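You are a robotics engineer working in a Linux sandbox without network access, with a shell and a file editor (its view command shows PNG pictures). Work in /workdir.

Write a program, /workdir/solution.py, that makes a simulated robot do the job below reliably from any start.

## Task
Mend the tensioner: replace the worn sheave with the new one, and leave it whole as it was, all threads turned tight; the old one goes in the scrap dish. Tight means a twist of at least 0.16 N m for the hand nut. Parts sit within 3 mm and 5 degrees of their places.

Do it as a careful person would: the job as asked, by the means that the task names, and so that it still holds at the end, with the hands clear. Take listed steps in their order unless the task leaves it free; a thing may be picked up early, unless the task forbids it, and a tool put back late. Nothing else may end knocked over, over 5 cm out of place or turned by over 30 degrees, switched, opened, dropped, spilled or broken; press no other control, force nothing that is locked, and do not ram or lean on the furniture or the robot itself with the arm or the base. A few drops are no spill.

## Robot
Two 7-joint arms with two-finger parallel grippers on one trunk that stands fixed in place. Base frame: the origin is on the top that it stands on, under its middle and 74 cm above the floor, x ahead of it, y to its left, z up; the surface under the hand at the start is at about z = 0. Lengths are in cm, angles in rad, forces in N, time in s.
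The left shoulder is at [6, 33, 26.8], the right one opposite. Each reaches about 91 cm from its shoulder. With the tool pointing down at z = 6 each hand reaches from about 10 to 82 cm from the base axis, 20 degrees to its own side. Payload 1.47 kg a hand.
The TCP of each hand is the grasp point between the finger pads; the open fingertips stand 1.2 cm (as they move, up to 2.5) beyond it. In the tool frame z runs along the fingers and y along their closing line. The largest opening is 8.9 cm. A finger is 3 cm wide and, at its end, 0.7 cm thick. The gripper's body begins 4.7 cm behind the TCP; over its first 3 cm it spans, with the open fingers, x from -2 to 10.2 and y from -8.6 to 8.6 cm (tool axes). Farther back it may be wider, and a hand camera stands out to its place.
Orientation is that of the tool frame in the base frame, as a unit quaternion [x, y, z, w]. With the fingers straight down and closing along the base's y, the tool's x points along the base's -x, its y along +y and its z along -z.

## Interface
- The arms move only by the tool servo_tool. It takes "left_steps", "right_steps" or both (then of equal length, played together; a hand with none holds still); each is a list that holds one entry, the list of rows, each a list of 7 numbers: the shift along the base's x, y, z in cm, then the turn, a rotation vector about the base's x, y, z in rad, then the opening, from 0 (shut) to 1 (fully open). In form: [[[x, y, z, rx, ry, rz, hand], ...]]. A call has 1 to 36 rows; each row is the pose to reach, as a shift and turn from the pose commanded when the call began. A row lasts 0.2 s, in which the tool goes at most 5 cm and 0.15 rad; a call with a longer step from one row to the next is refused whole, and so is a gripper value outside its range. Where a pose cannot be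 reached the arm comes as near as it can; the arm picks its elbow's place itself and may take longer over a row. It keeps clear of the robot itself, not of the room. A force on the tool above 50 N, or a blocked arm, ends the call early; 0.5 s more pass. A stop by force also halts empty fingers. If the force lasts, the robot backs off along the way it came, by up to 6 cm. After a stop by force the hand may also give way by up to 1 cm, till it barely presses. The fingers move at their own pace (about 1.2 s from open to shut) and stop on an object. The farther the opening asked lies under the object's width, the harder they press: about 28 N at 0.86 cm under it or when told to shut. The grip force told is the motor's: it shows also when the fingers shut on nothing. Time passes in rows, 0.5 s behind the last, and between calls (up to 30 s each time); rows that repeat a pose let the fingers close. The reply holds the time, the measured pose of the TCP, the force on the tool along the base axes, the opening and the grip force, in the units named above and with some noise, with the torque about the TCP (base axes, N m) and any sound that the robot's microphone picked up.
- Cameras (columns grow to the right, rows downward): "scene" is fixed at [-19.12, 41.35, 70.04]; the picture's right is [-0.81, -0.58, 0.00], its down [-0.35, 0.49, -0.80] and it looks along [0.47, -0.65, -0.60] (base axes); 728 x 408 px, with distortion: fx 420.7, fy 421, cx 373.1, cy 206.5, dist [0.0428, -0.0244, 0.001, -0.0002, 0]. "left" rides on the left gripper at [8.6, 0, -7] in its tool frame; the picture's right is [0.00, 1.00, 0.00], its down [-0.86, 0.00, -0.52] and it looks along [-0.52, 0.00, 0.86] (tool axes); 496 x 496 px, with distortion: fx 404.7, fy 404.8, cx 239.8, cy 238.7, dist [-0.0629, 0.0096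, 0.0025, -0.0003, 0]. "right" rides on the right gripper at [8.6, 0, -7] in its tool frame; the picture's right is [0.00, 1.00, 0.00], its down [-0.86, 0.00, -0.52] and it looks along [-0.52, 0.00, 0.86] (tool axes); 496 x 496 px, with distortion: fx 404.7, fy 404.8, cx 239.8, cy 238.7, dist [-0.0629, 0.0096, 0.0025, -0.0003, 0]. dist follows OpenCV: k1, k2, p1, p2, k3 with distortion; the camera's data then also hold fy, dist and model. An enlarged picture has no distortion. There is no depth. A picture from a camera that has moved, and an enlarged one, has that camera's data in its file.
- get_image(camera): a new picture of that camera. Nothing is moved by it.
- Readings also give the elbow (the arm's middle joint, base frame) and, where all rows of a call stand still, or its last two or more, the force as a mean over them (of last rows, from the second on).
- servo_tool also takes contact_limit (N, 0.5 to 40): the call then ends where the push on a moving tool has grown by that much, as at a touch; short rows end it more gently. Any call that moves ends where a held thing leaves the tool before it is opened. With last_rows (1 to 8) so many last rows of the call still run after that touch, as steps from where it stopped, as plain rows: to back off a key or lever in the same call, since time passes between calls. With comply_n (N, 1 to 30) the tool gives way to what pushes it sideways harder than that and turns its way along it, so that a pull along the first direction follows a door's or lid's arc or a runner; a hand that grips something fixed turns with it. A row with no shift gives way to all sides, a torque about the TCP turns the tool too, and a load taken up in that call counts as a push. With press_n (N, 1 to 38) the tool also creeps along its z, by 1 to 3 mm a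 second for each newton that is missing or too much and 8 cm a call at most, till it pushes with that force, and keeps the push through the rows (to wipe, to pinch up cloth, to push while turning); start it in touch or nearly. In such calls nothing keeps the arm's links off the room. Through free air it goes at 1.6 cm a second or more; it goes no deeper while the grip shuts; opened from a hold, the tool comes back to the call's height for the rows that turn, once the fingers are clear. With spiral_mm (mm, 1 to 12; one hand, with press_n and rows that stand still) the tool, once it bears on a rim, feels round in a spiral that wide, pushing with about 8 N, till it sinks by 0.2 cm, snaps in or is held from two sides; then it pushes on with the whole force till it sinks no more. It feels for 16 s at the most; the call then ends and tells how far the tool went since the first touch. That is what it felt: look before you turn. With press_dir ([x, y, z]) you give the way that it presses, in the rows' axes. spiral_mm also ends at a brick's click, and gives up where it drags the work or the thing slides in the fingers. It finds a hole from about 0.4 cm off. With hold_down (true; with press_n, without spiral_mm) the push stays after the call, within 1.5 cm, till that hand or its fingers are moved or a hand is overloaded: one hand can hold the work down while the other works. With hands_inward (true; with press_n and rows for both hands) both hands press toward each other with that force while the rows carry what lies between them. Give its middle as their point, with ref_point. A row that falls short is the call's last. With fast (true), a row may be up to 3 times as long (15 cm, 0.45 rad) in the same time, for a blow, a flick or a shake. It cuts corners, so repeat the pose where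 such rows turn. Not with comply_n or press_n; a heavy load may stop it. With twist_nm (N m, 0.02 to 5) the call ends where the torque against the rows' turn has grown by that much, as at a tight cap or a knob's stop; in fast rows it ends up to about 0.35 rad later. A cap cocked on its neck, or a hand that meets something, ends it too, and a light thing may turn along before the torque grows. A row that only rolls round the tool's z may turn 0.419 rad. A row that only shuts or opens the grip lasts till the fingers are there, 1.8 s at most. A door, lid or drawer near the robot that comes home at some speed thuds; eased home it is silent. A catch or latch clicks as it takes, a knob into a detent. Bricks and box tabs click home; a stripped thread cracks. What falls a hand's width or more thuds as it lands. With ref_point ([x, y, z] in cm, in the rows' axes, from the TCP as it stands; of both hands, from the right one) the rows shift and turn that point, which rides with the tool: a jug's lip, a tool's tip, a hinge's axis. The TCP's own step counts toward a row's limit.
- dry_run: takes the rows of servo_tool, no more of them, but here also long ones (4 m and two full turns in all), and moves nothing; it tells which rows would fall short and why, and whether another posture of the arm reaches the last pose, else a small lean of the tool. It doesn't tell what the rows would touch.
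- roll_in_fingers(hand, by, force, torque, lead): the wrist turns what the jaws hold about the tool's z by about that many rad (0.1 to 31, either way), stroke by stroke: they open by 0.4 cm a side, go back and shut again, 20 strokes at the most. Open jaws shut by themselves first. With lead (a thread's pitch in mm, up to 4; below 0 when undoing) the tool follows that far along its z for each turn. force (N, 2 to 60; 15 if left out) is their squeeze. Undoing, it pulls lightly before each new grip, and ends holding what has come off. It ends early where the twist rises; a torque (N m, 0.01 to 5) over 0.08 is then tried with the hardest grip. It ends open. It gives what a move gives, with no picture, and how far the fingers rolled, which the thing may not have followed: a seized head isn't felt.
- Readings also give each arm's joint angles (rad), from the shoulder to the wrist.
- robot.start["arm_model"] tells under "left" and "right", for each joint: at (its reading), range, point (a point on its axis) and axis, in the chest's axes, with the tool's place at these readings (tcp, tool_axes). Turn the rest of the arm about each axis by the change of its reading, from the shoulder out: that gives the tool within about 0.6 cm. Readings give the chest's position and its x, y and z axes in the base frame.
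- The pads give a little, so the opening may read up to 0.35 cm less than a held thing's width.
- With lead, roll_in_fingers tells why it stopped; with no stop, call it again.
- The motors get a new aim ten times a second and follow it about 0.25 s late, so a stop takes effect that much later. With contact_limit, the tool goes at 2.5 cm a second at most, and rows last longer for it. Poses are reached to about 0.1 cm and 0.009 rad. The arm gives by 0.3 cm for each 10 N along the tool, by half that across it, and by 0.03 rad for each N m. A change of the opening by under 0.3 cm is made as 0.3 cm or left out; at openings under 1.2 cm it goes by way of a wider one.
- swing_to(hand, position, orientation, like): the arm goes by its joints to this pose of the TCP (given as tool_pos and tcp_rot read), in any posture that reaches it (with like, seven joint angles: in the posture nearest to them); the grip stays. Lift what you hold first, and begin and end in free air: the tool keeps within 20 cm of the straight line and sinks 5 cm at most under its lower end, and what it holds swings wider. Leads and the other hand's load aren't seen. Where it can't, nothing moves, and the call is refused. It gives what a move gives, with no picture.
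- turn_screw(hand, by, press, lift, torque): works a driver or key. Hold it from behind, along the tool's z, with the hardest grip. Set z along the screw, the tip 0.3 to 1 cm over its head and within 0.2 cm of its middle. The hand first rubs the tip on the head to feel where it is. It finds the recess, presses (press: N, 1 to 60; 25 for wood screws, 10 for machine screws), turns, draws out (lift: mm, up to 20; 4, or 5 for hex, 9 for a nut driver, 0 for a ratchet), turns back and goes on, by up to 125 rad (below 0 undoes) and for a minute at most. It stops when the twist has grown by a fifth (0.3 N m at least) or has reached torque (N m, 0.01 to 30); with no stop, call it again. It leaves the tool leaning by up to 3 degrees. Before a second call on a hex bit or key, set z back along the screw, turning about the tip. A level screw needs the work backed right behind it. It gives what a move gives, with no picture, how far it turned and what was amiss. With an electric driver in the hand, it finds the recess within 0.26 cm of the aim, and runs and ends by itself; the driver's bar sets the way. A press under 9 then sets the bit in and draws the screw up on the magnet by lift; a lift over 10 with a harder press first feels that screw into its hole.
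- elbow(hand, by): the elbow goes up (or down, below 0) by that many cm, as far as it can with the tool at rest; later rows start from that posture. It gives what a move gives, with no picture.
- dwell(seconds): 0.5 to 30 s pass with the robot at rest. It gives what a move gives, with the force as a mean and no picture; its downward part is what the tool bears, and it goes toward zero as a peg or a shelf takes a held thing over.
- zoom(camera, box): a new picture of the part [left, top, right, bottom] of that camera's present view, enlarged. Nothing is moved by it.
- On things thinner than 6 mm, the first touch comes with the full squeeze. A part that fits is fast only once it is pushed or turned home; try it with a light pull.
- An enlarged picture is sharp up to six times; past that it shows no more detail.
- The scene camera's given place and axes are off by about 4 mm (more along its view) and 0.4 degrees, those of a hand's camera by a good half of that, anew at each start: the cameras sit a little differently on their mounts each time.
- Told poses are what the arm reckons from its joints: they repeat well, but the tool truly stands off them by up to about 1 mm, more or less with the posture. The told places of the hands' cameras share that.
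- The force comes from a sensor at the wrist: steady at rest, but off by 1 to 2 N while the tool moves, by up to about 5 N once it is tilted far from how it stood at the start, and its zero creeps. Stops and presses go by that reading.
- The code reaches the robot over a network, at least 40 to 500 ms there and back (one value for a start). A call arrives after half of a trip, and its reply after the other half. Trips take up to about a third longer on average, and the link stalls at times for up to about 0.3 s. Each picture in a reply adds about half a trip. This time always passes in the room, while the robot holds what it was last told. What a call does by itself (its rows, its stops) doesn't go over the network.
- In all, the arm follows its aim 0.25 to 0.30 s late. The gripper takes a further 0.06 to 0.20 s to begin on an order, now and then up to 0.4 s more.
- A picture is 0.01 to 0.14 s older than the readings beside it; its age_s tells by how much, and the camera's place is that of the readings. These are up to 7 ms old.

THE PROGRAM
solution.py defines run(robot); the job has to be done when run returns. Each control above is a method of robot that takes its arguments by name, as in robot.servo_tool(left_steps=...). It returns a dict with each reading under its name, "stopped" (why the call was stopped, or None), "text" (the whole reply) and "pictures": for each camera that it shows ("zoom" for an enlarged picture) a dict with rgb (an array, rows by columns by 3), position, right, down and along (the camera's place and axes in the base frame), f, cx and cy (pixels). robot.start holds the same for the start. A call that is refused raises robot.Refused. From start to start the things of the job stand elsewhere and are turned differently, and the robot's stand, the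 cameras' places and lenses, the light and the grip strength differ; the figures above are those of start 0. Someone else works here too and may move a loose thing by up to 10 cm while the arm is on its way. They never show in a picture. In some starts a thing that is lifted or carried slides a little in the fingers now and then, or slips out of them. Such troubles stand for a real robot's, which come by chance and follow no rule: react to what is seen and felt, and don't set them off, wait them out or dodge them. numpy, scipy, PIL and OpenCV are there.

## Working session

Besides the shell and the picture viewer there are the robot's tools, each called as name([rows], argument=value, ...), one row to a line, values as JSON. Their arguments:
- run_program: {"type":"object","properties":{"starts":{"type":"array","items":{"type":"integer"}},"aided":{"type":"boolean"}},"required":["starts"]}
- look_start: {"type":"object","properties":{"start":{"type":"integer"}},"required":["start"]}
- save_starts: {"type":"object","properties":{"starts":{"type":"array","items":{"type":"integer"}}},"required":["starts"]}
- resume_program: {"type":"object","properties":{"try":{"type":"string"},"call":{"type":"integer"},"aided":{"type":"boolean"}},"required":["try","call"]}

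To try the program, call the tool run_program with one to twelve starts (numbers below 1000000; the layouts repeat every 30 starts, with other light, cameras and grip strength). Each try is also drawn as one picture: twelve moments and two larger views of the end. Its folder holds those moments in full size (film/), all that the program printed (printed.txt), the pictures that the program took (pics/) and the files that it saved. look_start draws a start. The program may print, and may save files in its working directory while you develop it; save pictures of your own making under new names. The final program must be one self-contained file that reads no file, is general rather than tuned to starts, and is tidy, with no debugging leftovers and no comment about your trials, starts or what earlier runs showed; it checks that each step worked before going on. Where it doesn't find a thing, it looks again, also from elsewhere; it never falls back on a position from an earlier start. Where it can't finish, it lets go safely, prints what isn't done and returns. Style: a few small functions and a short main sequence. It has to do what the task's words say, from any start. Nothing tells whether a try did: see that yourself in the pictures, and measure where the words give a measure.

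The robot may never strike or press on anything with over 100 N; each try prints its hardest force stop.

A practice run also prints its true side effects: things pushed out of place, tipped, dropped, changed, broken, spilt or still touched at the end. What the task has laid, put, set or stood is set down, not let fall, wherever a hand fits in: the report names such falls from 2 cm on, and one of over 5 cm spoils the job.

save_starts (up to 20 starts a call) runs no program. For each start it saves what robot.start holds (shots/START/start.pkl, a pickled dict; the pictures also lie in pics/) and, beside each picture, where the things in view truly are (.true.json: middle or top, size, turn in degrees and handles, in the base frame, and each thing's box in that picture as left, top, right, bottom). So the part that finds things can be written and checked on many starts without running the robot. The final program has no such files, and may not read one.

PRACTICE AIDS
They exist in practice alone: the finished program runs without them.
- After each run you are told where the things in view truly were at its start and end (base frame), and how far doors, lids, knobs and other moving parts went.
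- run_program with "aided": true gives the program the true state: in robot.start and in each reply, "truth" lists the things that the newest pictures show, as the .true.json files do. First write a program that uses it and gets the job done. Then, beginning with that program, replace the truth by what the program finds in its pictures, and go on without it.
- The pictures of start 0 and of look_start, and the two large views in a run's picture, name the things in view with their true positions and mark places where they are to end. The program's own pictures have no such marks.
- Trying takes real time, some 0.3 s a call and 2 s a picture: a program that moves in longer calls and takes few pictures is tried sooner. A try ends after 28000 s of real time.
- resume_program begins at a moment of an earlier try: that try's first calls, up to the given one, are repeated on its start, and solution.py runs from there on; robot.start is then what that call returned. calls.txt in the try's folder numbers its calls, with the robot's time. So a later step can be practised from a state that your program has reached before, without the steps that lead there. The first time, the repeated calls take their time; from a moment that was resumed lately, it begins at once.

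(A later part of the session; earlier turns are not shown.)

```bash
cd /workdir && ls && wc -l src/*.py && cat src/a_head.py src/b_view.py
```

```text
__pycache__
build.sh
c1.py
dbg.py
e1.py
e2.py
e3.py
e4.py
e5.py
e6.py
e7.py
e8.py
e9.py
kin.py
lib0.py
mont.py
n1.py
n2.py
off.py
pics
runs
shots
solution.py
src
src_v1
src_v2
start0
sub.py
t1.py
t10.py
t2.py
t3.py
t4.py
t5.py
t6.py
t7.py
t8.py
t9.py
tmp
tp.py
vis0.py
w1.py
w2.py
w3.py
x1.py
x2.py
x3.py
x4.py
x5.py
  118 src/a_head.py
   89 src/b_view.py
  150 src/c_map.py
  175 src/d_hand.py
  566 src/e_job.py
   56 src/z_dev.py
 1154 total
"""Mend the tensioner: strip it down to the worn sheave, scrap that, and build it up with the new one.

Lengths are in cm and angles in rad, in the base frame. A part's position is the middle of its foot.
"""
from dataclasses import dataclass, field

import cv2
import numpy as np
from scipy import ndimage
from scipy.optimize import least_squares
from scipy.spatial.transform import Rotation, Slerp

UP = np.array([0.0, 0.0, 1.0])


def wrap(angle):
    return (angle + np.pi) % (2 * np.pi) - np.pi


def heading(angle):
    return np.stack([np.cos(angle), np.sin(angle), 0 * angle], -1)


def bearing(vector):
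    return np.arctan2(vector[..., 1], vector[..., 0])


def span(vector):
    """Length of a vector as seen from above."""
    return np.hypot(vector[..., 0], vector[..., 1])


def at_height(point, z):
    return np.array([point[0], point[1], z])


CIRCLE = heading(np.linspace(0, 2 * np.pi, 48, endpoint=False))


# ---------------------------------------------------------------- the parts

# Weights of log red, green and blue that fall from a part to what lies round it.
LIGHT, DARK = (0.33, 0.33, 0.33), (-0.33, -0.33, -0.33)
YELLOW, BLUE = (-0.4, 1.3, -0.8), (-0.7, 0.0, 0.7)
# Ranges of hue, of saturation and of brightness beside the table's.
ORANGE, RUST = ((15, 42), (0.45, 1), (0.9, 9)), ((12, 42), (0.4, 1), (0.6, 9))
LEMON, BRASS = ((44, 68), (0.4, 1), (1.1, 9)), ((34, 68), (0.4, 1), (0.6, 9))
RED, NAVY = ((-12, 10), (0.4, 1), (0.7, 9)), ((200, 232), (0.4, 1), (0.7, 9))
BLACK, SHADED_LEMON = ((0, 360), (0, 1), (0, 0.45)), ((32, 68), (0.45, 1), (0.25, 9))


def edges(points, normals, low, high, tint):
    """An upright wall as rows of: x, y, outward normal, lowest and highest z, colour weights."""
    return np.hstack([points, normals, np.tile([low, high, *tint], (len(points), 1))])


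def circle(radius, low, high, tint):
    return edges(radius * CIRCLE[:, :2], CIRCLE[:, :2], low, high, tint)


def oblong(length, width, low, high, tint):
    sides = [((x, s * width / 2), (0, s)) for s in (-1, 1) for x in np.linspace(-0.47, 0.47, 20) * length]
    ends = [((s * length / 2, y), (s, 0)) for s in (-1, 1) for y in np.linspace(-0.4, 0.4, 12) * width]
    return edges(*map(np.array, zip(*sides, *ends)), low, high, tint)


@dataclass(eq=False)
class Kind:
    name: str
    height: float
    radius: float  # of the room that it takes up
    width: float  # between the fingers
    grip: float  # height of the finger tips above its foot
    tilt: float  # lean of the tool that holds it
    colour: tuple
    outline: np.ndarray


LEAN = 0.62  # lets the fingers go down beside the axle with the palm clear of its top
CAP = Kind("cap", 1.6, 0.8, 1.6, 0.25, 0.0, BRASS, circle(0.8, 0.05, 1.42, YELLOW))
NUT = Kind("nut", 1.4, 1.7, 3.4, 0.3, 0.0, BLACK, circle(1.65, 0.45, 1.4, DARK))
LINK = Kind("link", 0.8, 4.6, 2.8, 0.15, 0.0, NAVY, oblong(8.8, 2.8, 0.0, 0.8, BLUE))
SPACER = Kind("spacer", 0.9, 1.1, 2.2, 0.15, LEAN, BRASS, np.vstack([
    circle(1.1, 0.85, 0.9, YELLOW), circle(0.74, 0.9, 0.9, DARK)]))
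SHEAVE = Kind("sheave", 1.8, 4.5, 3.4, 1.05, LEAN, RUST, np.vstack([
    circle(0.885, 1.8, 1.8, LIGHT), circle(1.21, 1.8, 1.8, DARK), circle(3.62, 0.9, 0.9, DARK)]))

# The tensioner from its base up, with the height of each part's foot.
STACK = [(SHEAVE, 2.2), (SPACER, 4.0), (SHEAVE, 4.9), (SPACER, 6.7), (SHEAVE, 7.6), (SPACER, 9.4),
         (SHEAVE, 10.3), (LINK, 12.1), (NUT, 13.0), (CAP, 14.5)]
STUD_FOOT, STUD_TOP, POST_TOP = 12.1, 15.4, 13.5  # of the axle's threaded end and of the guard post
POST_GAP = 5.6  # from the axle to the guard post
THREAD, PITCH = 0.75, 0.125  # the nut's way along its thread, in all and in one turn
TORQUE = 0.24  # N m
DISH_FLOOR = 0.4


@dataclass(eq=False)
class Part:
    kind: Kind
    place: np.ndarray  # where it was last known to be
    seat: np.ndarray = None  # where it belongs
    yaw: float = 0.0
    mounted: bool = False
    worn: bool = False
    lost: bool = False  # whether it has to be looked for
    strayed: bool = False  # whether it came to where it lies by a fall or by someone else's hand
    tried: list = field(default_factory=list)  # the turns at which the hand has gone for it there
    doubted: bool = False  # whether it seemed to have slid in the fingers at the last look


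class Stuck(Exception):
    """The job can't go on."""


class Retry(Exception):
    """This part has to be taken afresh."""


# ---------------------------------------------------------------- seeing

class View:
    """A picture without distortion, its colours scaled so that the table is (1, 1, 1)."""

    def __init__(self, picture, table, mount_error):
        self.axes = np.array([picture[key] for key in ("right", "down", "along")])
        self.eye = np.array(picture["position"]) + mount_error @ self.axes
        self.focal, self.middle = picture["f"], np.array([picture["cx"], picture["cy"]])
        self.rgb = (picture["rgb"] / table).astype(np.float32)
        self.log = np.log(cv2.GaussianBlur(self.rgb, (0, 0), 0.8) + 0.15)
        self.shown = self.rgb.max(2) > 0.3  # the pixels that no finger hides
        self.excess = np.zeros(3)

    def project(self, points):
        local = (points - self.eye) @ self.axes.T
        return local[..., :2] / np.maximum(local[..., 2:], 1e-3) * self.focal + self.middle

    def sample(self, image, points):
        """The image's values where these points show; NaN outside the picture."""
        pixels = self.project(points).astype(np.float32)
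        return cv2.remap(image, pixels, None, cv2.INTER_LINEAR, borderValue=(np.nan,) * 3)

    def trace(self, outline, pose):
        """Points and normals of an outline's silhouette; pose is x, y, z and yaw."""
        turn = Rotation.from_rotvec(pose[3] * UP)
        eye = turn.inv().apply(self.eye - pose[:3])
        faces_eye = ((eye[:2] - outline[:, :2]) * outline[:, 2:4]).sum(1) > 0
        z = np.where(faces_eye, outline[:, 4], outline[:, 5])
        return pose[:3] + turn.apply(np.c_[outline[:, :2], z]), turn.apply(np.c_[outline[:, 2:4], 0 * z])

    def contrast(self, outline, points, normals, gap):
        """How much the part's colour falls across each of these points (rows: the outline's)."""
        normals = gap * normals[:, None]
        fall = self.sample(self.log, points - normals) - self.sample(self.log, points + normals)
        return np.nan_to_num((fall * outline[:, None, 6:]).sum(2))

    def search(self, outline, pose, reach):
        """The pose, shifted by up to reach in x and y, at which the outline stands out most."""
        steps = np.arange(-reach, reach + 0.01, 0.15)
        shifts = np.stack(np.meshgrid(steps, steps, [0.0]), -1).reshape(-1, 3)
        points, normals = self.trace(outline, pose)
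        score = np.tanh(self.contrast(outline, points[:, None] + shifts, normals, 0.15) / 0.3).mean(0)
        return pose + np.r_[shifts[score.argmax()], 0]

    def fit(self, outline, pose, free):
        """Changes the pose's first free numbers till the outline lies on edges. Gives the share that does."""
        pose = np.array(pose, float)

        def misses(values):
            pose[:free] = values
            return ((self.project(self.trace(outline, pose)[0]) - found) * across).sum(1) * seen / scale

        for reach in (0.3, 0.15, 0.08):
            points, normals = self.trace(outline, pose)
            steps = np.linspace(-reach, reach, 31)
            line = points[:, None] + steps[:, None] * normals[:, None]
            fall = self.contrast(outline, line, normals, 0.04)
            weight = np.maximum(fall - 0.8 * fall.max(1, keepdims=True), 0) + 1e-9
            found = self.project(points + normals * (weight @ steps / weight.sum(1))[:, None])
            seen = fall.max(1) > 0.07
            along = self.project(points + 0.01 * np.cross(UP, normals)) - self.project(points)
            across = along[:, ::-1] * [1, -1] / (np.linalg.norm(along, axis=1, keepdims=True) + 1e-9)
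            scale = self.focal / np.linalg.norm(pose[:3] - self.eye)
            left = misses(least_squares(misses, pose[:free].copy(), loss="cauchy", f_scale=reach / 4).x)
        return pose, np.mean(seen & (np.abs(left) < 0.05))

    def measure(self, kind, place, yaw, reach):
        """The pose of such a part near this place and at its height, or None if it isn't there.

        Notes as the excess how far off that pose, along the line of sight, the part's size puts it.
        """
        start = self.search(kind.outline, np.r_[place, wrap(yaw) * (kind is LINK)], reach)
        pose, match = self.fit(kind.outline, start, 4 if kind is LINK else 3)
        LOG("measure", kind.name, pose, round(match, 2), "off", pose[:3] - place, view=self, item=(kind.outline, pose.copy()))
        sight = pose[:3] - self.eye
        self.excess = sight * (pose[2] - place[2]) / sight[2]
        pose[:3] -= self.excess
        return pose if match > 0.5 and abs(self.excess[2]) < 1.5 else None

    def round_about(self, image, place, radius):
        """The image's values on a level circle round this place."""
        return self.sample(image, place + radius * CIRCLE[None])[0]

    def hull(self, pixels):
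        """The mask of what these pixels enclose."""
        corners = cv2.convexHull(np.int32(16 * pixels.reshape(-1, 2).clip(-9999, 9999)))
        return cv2.fillConvexPoly(np.zeros(self.shown.shape, np.uint8), corners, 1, shift=4) > 0
```

```bash
cd /workdir && cat src/c_map.py
```

```text
CELL = 0.5
GRID = np.stack(np.meshgrid(np.arange(-15, 110, CELL), np.arange(-90, 90, CELL), [0.0], indexing="ij"), -1)[:, :, 0]
PLACES = GRID[::3, ::3].reshape(-1, 3)
TRUNK = [(np.zeros(3), 6.5, 13.0), (np.array([2.0, 0, 0]), 2.5, 99.0)]  # middle, radius and top of its foot and pole


def tinted(colour):
    def test(view):
        low, high = np.transpose(colour)
        hsv = cv2.cvtColor(view.rgb, cv2.COLOR_RGB2HSV)
        hsv[..., 0] = (hsv[..., 0] - low[0]) % 360 + low[0]
        return ((hsv >= low) & (hsv <= high)).all(2)
    return test


def largest(mask):
    labels, _ = ndimage.label(mask)
    return labels == 1 + np.bincount(labels.ravel(), minlength=2)[1:].argmax()


def bare(view):
    """The pixels that show the bare table: its widest smooth, grey stretch."""
    log = np.log(cv2.GaussianBlur(view.rgb, (0, 0), 1.5) + 0.02)
    grey = log.mean(2)
    plain = (np.ptp(log, axis=2) < 0.16) & (grey > -0.7) & (grey < 0.3) & (np.hypot(*np.gradient(grey)) < 0.02)
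    return largest(ndimage.binary_opening(plain, iterations=4))


def share(views, test, z):
    """For each cell of the grid at this height, the share of the pictures in which it passes the test."""
    passed, shown = 0.0, 0.5
    for view in views:
        masks = np.dstack([test(view) & view.shown, view.shown]).astype(np.float32)
        cells = np.nan_to_num(view.sample(masks, GRID + z * UP))
        passed, shown = passed + cells[..., 0], shown + cells[..., 1]
    return passed / shown


def ring(cells, inner, outer):
    """The mean of a map over a ring round each cell."""
    n = int(outer / CELL)
    radius = np.hypot(*np.mgrid[-n:n + 1, -n:n + 1]) * CELL
    kernel = ((radius >= inner) & (radius <= outer)).astype(np.float32)
    return cv2.filter2D(cells.astype(np.float32), -1, kernel / kernel.sum(), borderType=cv2.BORDER_CONSTANT)


def peak(score, least):
    return GRID.reshape(-1, 3)[score.argmax()].copy() if score.max() > least else None


def read(cells, points):
    index = np.moveaxis((points - GRID[0, 0])[..., :2] / CELL, -1, 0)
    return ndimage.map_coordinates(cells, index, order=1)


def find_dish(views):
    return peak(ring(share(views, tinted(RED), 1.5), 0, 7.5), 0.45)


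def lie_of_cap(view, place):
    """The cap's place near this one, and the way of its closed end that best explains its outline and its hole."""
    patch = ndimage.binary_fill_holes(largest(tinted(SHADED_LEMON)(view) & view.hull(view.project(place + 3 * CIRCLE))))
    if patch.sum() < 3000:
        return place, UP
    seen = patch * np.minimum(view.rgb[..., 1] / np.percentile(view.rgb[patch, 1], 25), 1)
    centre = np.argwhere(patch).mean(0)[::-1]
    sight = np.r_[(centre - view.middle) / view.focal, 1] @ view.axes
    middle = view.eye + sight * (place[2] + 0.8 - view.eye[2]) / sight[2]

    def misfit(way):
        rim = Rotation.align_vectors(way, UP)[0].apply(CIRCLE)
        rims = view.project(middle + [r * rim + z * way for r, z in ((0.62, 0.8), (0.8, 0.62), (0.8, -0.8), (0.42, -0.8))])
        body = np.argwhere(view.hull(rims))
        rims = centre + (rims - body.mean(0)[::-1]) * np.sqrt(patch.sum() / len(body))
        hole = view.hull(rims[-1]) & ((middle - view.eye) @ way > 0.8)
        return ((view.hull(rims) - 0.4 * hole - seen) ** 2).sum()

    return at_height(middle, place[2]), min([UP, -UP, *CIRCLE[::2]], key=misfit)


class Bench:
    """Where the things stand and where the table is free."""

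    def __init__(self, views):
        table = share(views, bare, 0.0)
        lit = ring(share(views, tinted(LEMON), 15.5), 0, 0.6) * ring(share(views, tinted(ORANGE), 11.2), 2.5, 4.2)
        self.axle, self.dish = peak(lit, 0.2), find_dish(views)
        self.spare = peak(ring(share(views, tinted(ORANGE), 0.9), 1.7, 4.2) * ring(table, 5.5, 7.5), 0.3)
        self.missing = [name for name, place in
                        (("tensioner", self.axle), ("scrap dish", self.dish), ("new sheave", self.spare)) if place is None]
        if self.missing:
            return
        link = share(views, tinted(NAVY), 12.6) * (span(GRID - self.axle) < 8)
        self.post = bearing(((GRID - self.axle) * link[..., None]).sum((0, 1)))
        free = largest(ndimage.binary_closing(table > 0.25, iterations=2) | (span(GRID - self.spare) < 6))
        self.room = ndimage.distance_transform_edt(free) * CELL
        known = (span(GRID - self.axle - 2 * heading(self.post)) < 12) | (span(GRID - self.dish) < 11.5) | (span(GRID) < 11)
        tall = ndimage.binary_opening(~(free | known), iterations=2, border_value=1)
        self.to_tall = ndimage.distance_transform_edt(~tall) * CELL
        self.loose = []  # the parts that lie on the table
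        self.shunned = []  # places where a part couldn't be laid
        self.hubs = []  # where the sheaves were seen on the axle
        self.top = 16.1  # of what is on the axle
        self.sound_red = 1.45  # how bright a sound sheave is in red, beside the table

    def clearance(self, points, widths, margin, other_arm, targets):
        """How far level discs of these widths are from the things, but for the thing that each row's target is in.

        Whatever wasn't seen to be bare table or a known thing counts as tall, and away from the
        tensioner as wider by the margin, since it may get shifted.
        """
        way = heading(self.post)
        things = [(self.axle + 2 * way, 9.0, 2.2), (self.axle, 4.5, self.top), (self.axle, 1.0, STUD_TOP),
                  (self.axle + POST_GAP * way, 0.5, POST_TOP), (self.dish, 9.0, 3.0), *TRUNK]
        things += [(part.place, part.kind.radius, part.place[2] + part.kind.height) for part in self.loose]
        gaps = [(span(points - middle) - radius + 99 * (span(targets - middle) < min(radius, 6))[:, None], top)
                for middle, radius, top in things]
        gaps += [(read(self.to_tall, points) - np.clip(span(points - self.axle) - 12, 0, margin), 28.0),
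                 (np.min([span(points - middle) for middle in other_arm], 0) - 12.5, 99.0)]
        beside, above = np.array([(gap - widths, points[..., 2] - top) for gap, top in gaps]).swapaxes(0, 1)
        return np.where(np.minimum(beside, above) > 0, np.hypot(beside, above), np.maximum(beside, above)).min(0)

    def patches(self, views, part):
        """Maps of the part's colour, each with its height and a weight: on the table, then on the stack."""
        tint, middle = tinted(part.kind.colour), part.kind.height / 2
        column = np.vstack([at_height(self.axle, z) + 4.8 * CIRCLE for z in (2.2, self.top + 1)])
        on_stack = [(share(views, tint, z + middle), z, 0.6 * (span(GRID - self.axle) < 5.5))
                    for z in self.top - np.arange(0, 4, 0.9) if part.kind is not SHEAVE]
        for view in views:
            view.shown &= ~view.hull(view.project(column))
        ground = np.maximum(share(views, bare, 0.0), (span(GRID - self.dish) < 9) | (span(GRID - self.axle) < 10))
        weight = ring(ground, part.kind.radius + 1, part.kind.radius + 2.5)
        return [(share(views, tint, z + middle), z, weight) for z in (0.0, 1.0)] + on_stack

    def find(self, views, part):
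        """Notes where a lost part shows: a patch of its colour that is no other part."""
        radius, best = part.kind.radius, 0.15
        others = [span(GRID - other.place) > other.kind.radius + 0.5 for other in self.loose
                  if other is not part and not other.lost and other.kind.colour == part.kind.colour]
        for cells, z, weight in self.patches(views, part):
            cells = cells * np.all(others, 0)
            score = ring(cells, 0, radius) * weight
            LOG("find", part.kind.name, z, peak(score, 0), score.max())
            if score.max() > best:
                place, best = peak(score, 0), score.max()
                offsets = (GRID - place) @ [1, 1j, 0]
                part.yaw = np.angle((cells * (np.abs(offsets) < radius + 1) * offsets ** 2).sum()) / 2
                part.place, part.lost, part.strayed = at_height(place, z), False, True
```

```bash
cd /workdir && cat src/d_hand.py
```

```text
# ---------------------------------------------------------------- moving

WHOLE, NEAR = [0, 0, 496, 496], [100, 160, 380, 440]  # boxes of a hand's picture
FULL_OPENING, FINGER_TIP = 8.9, 2.52
HIGH, LOW = 18.5, 3.3  # the least heights for an empty hand on its way, and for a carried part's foot
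TURNS = np.linspace(-2.2, 2.2, 23)
# Balls (x, y, z, radius) in the tool's frame that cover the fingers, the palm, the camera and the body.
BALLS = np.array([(x, side * y, z, radius) for side in (-1, 1) for x, y, z, radius in (
    (0, 2.5, 1.5, 1.0), (0, 4, -2.5, 2.2), (0, 3.5, -7, 3.5), (8, 2.5, -8, 2.5), (0, 5, -25, 5.5))]
    + [(0, 0, -12, 5.5), (0, 0, -18, 5.5), (0, 0, -25, 6)])


def attitude(azimuth, tilt):
    """The tool pointing down, its top leant by tilt toward the azimuth, its camera on the far side."""
    return Rotation.from_euler("ZY", np.stack(np.broadcast_arrays(azimuth, tilt + np.pi), -1))


def pinch(tilt):
    """The point in the tool's frame that is on a held part's axis, level with the fingers' lowest edge."""
    side, inset = np.copysign(1, tilt), np.interp(np.abs(tilt), [0, LEAN], [1.5, 0.18])
    return np.stack([side * (inset * np.cos(tilt) - 1.5), 0 * side, FINGER_TIP + side * inset * np.sin(tilt)], -1)


class Hand:
    """One arm. Its point is the pinch point; its turn is its azimuth counted from the way to its shoulder."""

    def __init__(self, robot, side):
        self.robot, self.side, self.reply, self.other = robot, side, robot.start, None
        self.sign = 1 if side == "left" else -1
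        self.shoulder = np.array([6.0, 33.0 * self.sign, 26.8])
        self.opening, self.tilt, self.usual_turn = FULL_OPENING, 0.0, 0.4 * self.sign
        self.table_colour, self.mount_error = None, np.zeros(3)
        self.load, self.grip = None, 0.0  # the part that it holds, and how far its point is above that part's foot
        self.home, self.resting, self.sounds = None, False, ""

    def reading(self, name):
        return np.array(self.reply[f"{self.side}_{name}"])

    rotation = property(lambda self: Rotation.from_quat(self.reading("tcp_rot")))
    point = property(lambda self: self.reading("tool_pos") + self.rotation.apply(pinch(self.tilt)))
    foot = property(lambda self: self.point - self.grip * UP)
    azimuth = property(lambda self: bearing(self.rotation.apply([0, 1, 0])) - np.pi / 2)
    width = property(lambda self: float(self.reading("gripper_width")))
    force = property(lambda self: self.reading("contact_force"))
    empty = property(lambda self: self.width < self.opening + 0.4)

    def inward(self, points):
        return bearing(self.shoulder - points)

    def turn(self):
        wrist = self.sign * self.reading("joint angles")[6] if self.tilt == 0 else 0.0
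        return wrist + wrap(self.azimuth - self.inward(self.point) - wrist)

    def rows(self, rows, **options):
        """Plays rows of shift and turn. Gives the reason if they were cut short."""
        steps = [[*map(float, row), self.opening / FULL_OPENING] for row in rows]
        self.reply = self.robot.servo_tool(**{f"{self.side}_steps": [steps]}, **options)
        self.resting, self.sounds = False, self.sounds + str(self.reply.get("heard", ""))
        if self.load and self.empty:
            raise Retry(f"the {self.load.kind.name} slipped out of the fingers")
        return self.reply["stopped"]

    def follow(self, places, rotations, step, **options):
        """Takes the TCP through these poses, in rows of at most step cm."""
        places = np.vstack([self.reading("tool_pos"), places])
        rotations = Rotation.from_quat(np.vstack([self.reading("tcp_rot"), rotations.as_quat()]))
        counts = np.maximum(np.linalg.norm(np.diff(places, axis=0), axis=1) / step,
                            (rotations[1:] * rotations[:-1].inv()).magnitude() / 0.13).astype(int) + 1
        knots = np.arange(len(places))
        times = np.concatenate([knot + np.arange(1, count + 1) / count for knot, count in zip(knots, counts)])
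        for first in range(0, len(times), 36):
            some = times[first:first + 36]
            shifts = np.transpose([np.interp(some, knots, each) for each in places.T]) - self.reading("tool_pos")
            if self.rows(np.hstack([shifts, (Slerp(knots, rotations)(some) * self.rotation.inv()).as_rotvec()]), **options):
                break
        return self.reply["stopped"]

    def go(self, point, rotation=None, step=3.0, **options):
        """Takes the pinch point straight there."""
        rotation = self.rotation if rotation is None else rotation
        return self.follow(point - rotation.apply(pinch(self.tilt)), rotation, step, **options)

    def rise(self, by, step, **options):
        return self.go(self.point + by * UP, step=step, **options)

    def roll(self, angle, pitch=0.0, **options):
        """Turns the upright tool about its own axis, rising by the pitch with each turn."""
        done = np.linspace(0, angle, int(abs(angle) / 0.4) + 2)[1:, None]
        return self.rows(done * [0, 0, pitch / (2 * np.pi), 0, 0, 1], **options)

    def roll_in_fingers(self, angle, **options):
        """Screws the nut between the fingers in by the robot's short strokes. Gives the reason if it stopped."""
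        self.reply = self.robot.roll_in_fingers(
            hand=self.side, by=angle, force=30, lead=float(np.copysign(10 * PITCH, angle)), **options)
        self.opening = NUT.width - 1.2 if self.holds(NUT) else self.width
        return self.reply["stopped"]

    def set_opening(self, opening):
        self.opening = float(np.clip(opening, 0, FULL_OPENING))
        self.rows([np.zeros(6)])

    def holds(self, kind):
        return abs(self.width - kind.width) < 0.4

    def arc(self, point, turn, tilt):
        """Points, turns and tilts of a way from here to this pose that goes round the shoulder."""
        start = np.array([span(self.point - self.shoulder), bearing(self.point - self.shoulder), self.point[2],
                          self.turn(), self.tilt])
        change = np.array([span(point - self.shoulder), bearing(point - self.shoulder), point[2], turn, tilt]) - start
        length = np.linalg.norm(change[:2] * [1, start[0] + max(change[0], 0)])
        count = int(max(length / 2.5, (abs(change[1] + change[3]) + abs(change[4])) / 0.12)) + 2
        reach, angle, z, turns, tilts = (start + np.linspace(0, 1, count)[:, None] * change).T
        return at_height(self.shoulder, 0) + reach[:, None] * heading(angle) + z[:, None] * UP, turns, tilts

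    def clear_arc(self, bench, point, turn, tilt):
        """The arc to this pose with each point at the lowest height that is clear, so that a load can't fall far."""
        points, turns, tilts = self.arc(point, turn, tilt)
        points[:, 2] = self.grip + LOW if self.load else np.maximum(points[:, 2], HIGH)
        lifts = np.arange(0, 29, 1.5)[:, None]
        ease = self.ease(bench, (points + lifts[..., None] * UP).reshape(-1, 3),
                         np.tile(turns, len(lifts)), np.tile(tilts, len(lifts)), passing=True)
        merit = np.minimum(ease, 1).reshape(len(lifts), -1) - 0.02 * lifts
        points[:, 2] += ndimage.maximum_filter1d(lifts[merit.argmax(0), 0], 3)
        return points, turns, tilts

    def sweep(self, points, turns, tilts):
        rotations, self.tilt = attitude(self.inward(points) + turns, tilts), round(float(tilts[-1]), 6)
        return self.follow(points - rotations.apply(pinch(tilts)), rotations, 3.2)

    def swing(self, point, turn):
        return self.sweep(*self.arc(point, turn, 0.0))

    def ease(self, bench, points, turns, tilts, passing=False):
        """By how many cm each pose is clear of the things and inside the arm's range, to work or to pass there."""
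        axes = attitude(self.inward(points) + turns, tilts).as_matrix()
        balls = points[:, None] + (BALLS[:, :3] - pinch(tilts).reshape(-1, 1, 3)) @ axes.swapaxes(1, 2)
        flange, along = balls[:, -1], axes[:, :, 2]
        back = heading(self.inward(flange))
        back -= along * (back * along).sum(1, keepdims=True)
        wrist = flange + 7.6 * back / np.linalg.norm(back, axis=1, keepdims=True)
        stretch = np.linalg.norm(wrist - self.shoulder, axis=1)
        balls = np.concatenate([balls, wrist[:, None], (points - self.grip * UP)[:, None]], 1)
        widths = np.r_[np.zeros(len(BALLS) + 1), self.load.kind.radius if passing and self.load else -99]
        other_arm = np.linspace(self.other.shoulder + [2, 0, 0], self.other.home, 3)
        clear = bench.clearance(balls, widths, 10 * (passing and not self.load), other_arm, points + 999 * passing)
        return np.min([(clear - np.r_[BALLS[:, 3], 6, 0]).min(1), wrist[:, 2] - 7, 64.5 - stretch, (stretch - 17) / 2], 0)

    def best_turns(self, bench, points, tilt, turns=TURNS):
        """For each point the best of these turns, its ease, and a merit that also counts how usual it is."""
        ease = np.array([self.ease(bench, points, turn, tilt) for turn in turns])
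        merit = np.minimum(ease, 3) - 0.6 * np.abs(turns - self.usual_turn)[:, None]
        return turns[merit.argmax(0)], ease[merit.argmax(0), np.arange(len(points))], merit.max(0)

    def best_turn(self, bench, kind, place, turns=TURNS):
        """The turn at which to hold such a part at this place, and its ease."""
        return [values[0] for values in self.best_turns(bench, place[None] + kind.grip * UP, kind.tilt, turns)[:2]]

    def travel(self, bench, point, turn, tilt, **options):
        """Goes up, across by a clear arc, and down to the point; the options are for the way down."""
        if span(point - self.point) > 3 or abs(turn - self.turn()) > 0.3 or tilt != self.tilt:
            way = self.clear_arc(bench, point, turn, tilt)
            LOG("travel", self.side, point, turn, tilt, way[0][:, 2].round().astype(int), self.reading("joint angles"))
            if self.sweep(*way):
                raise Retry(f"the {self.side} arm was stopped on its way")
        stopped = self.go(point, attitude(self.inward(point) + turn, tilt), 0.5 if options else 2.0, **options)
        if stopped or np.linalg.norm(self.point - point) > 1:
            raise Retry(f"the {self.side} hand fell short")

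    def picture(self, box):
        return self.robot.zoom(camera=self.side, box=box)["pictures"]["zoom"]

    def look(self, box=NEAR):
        return View(self.picture(box), self.table_colour, self.mount_error)
```

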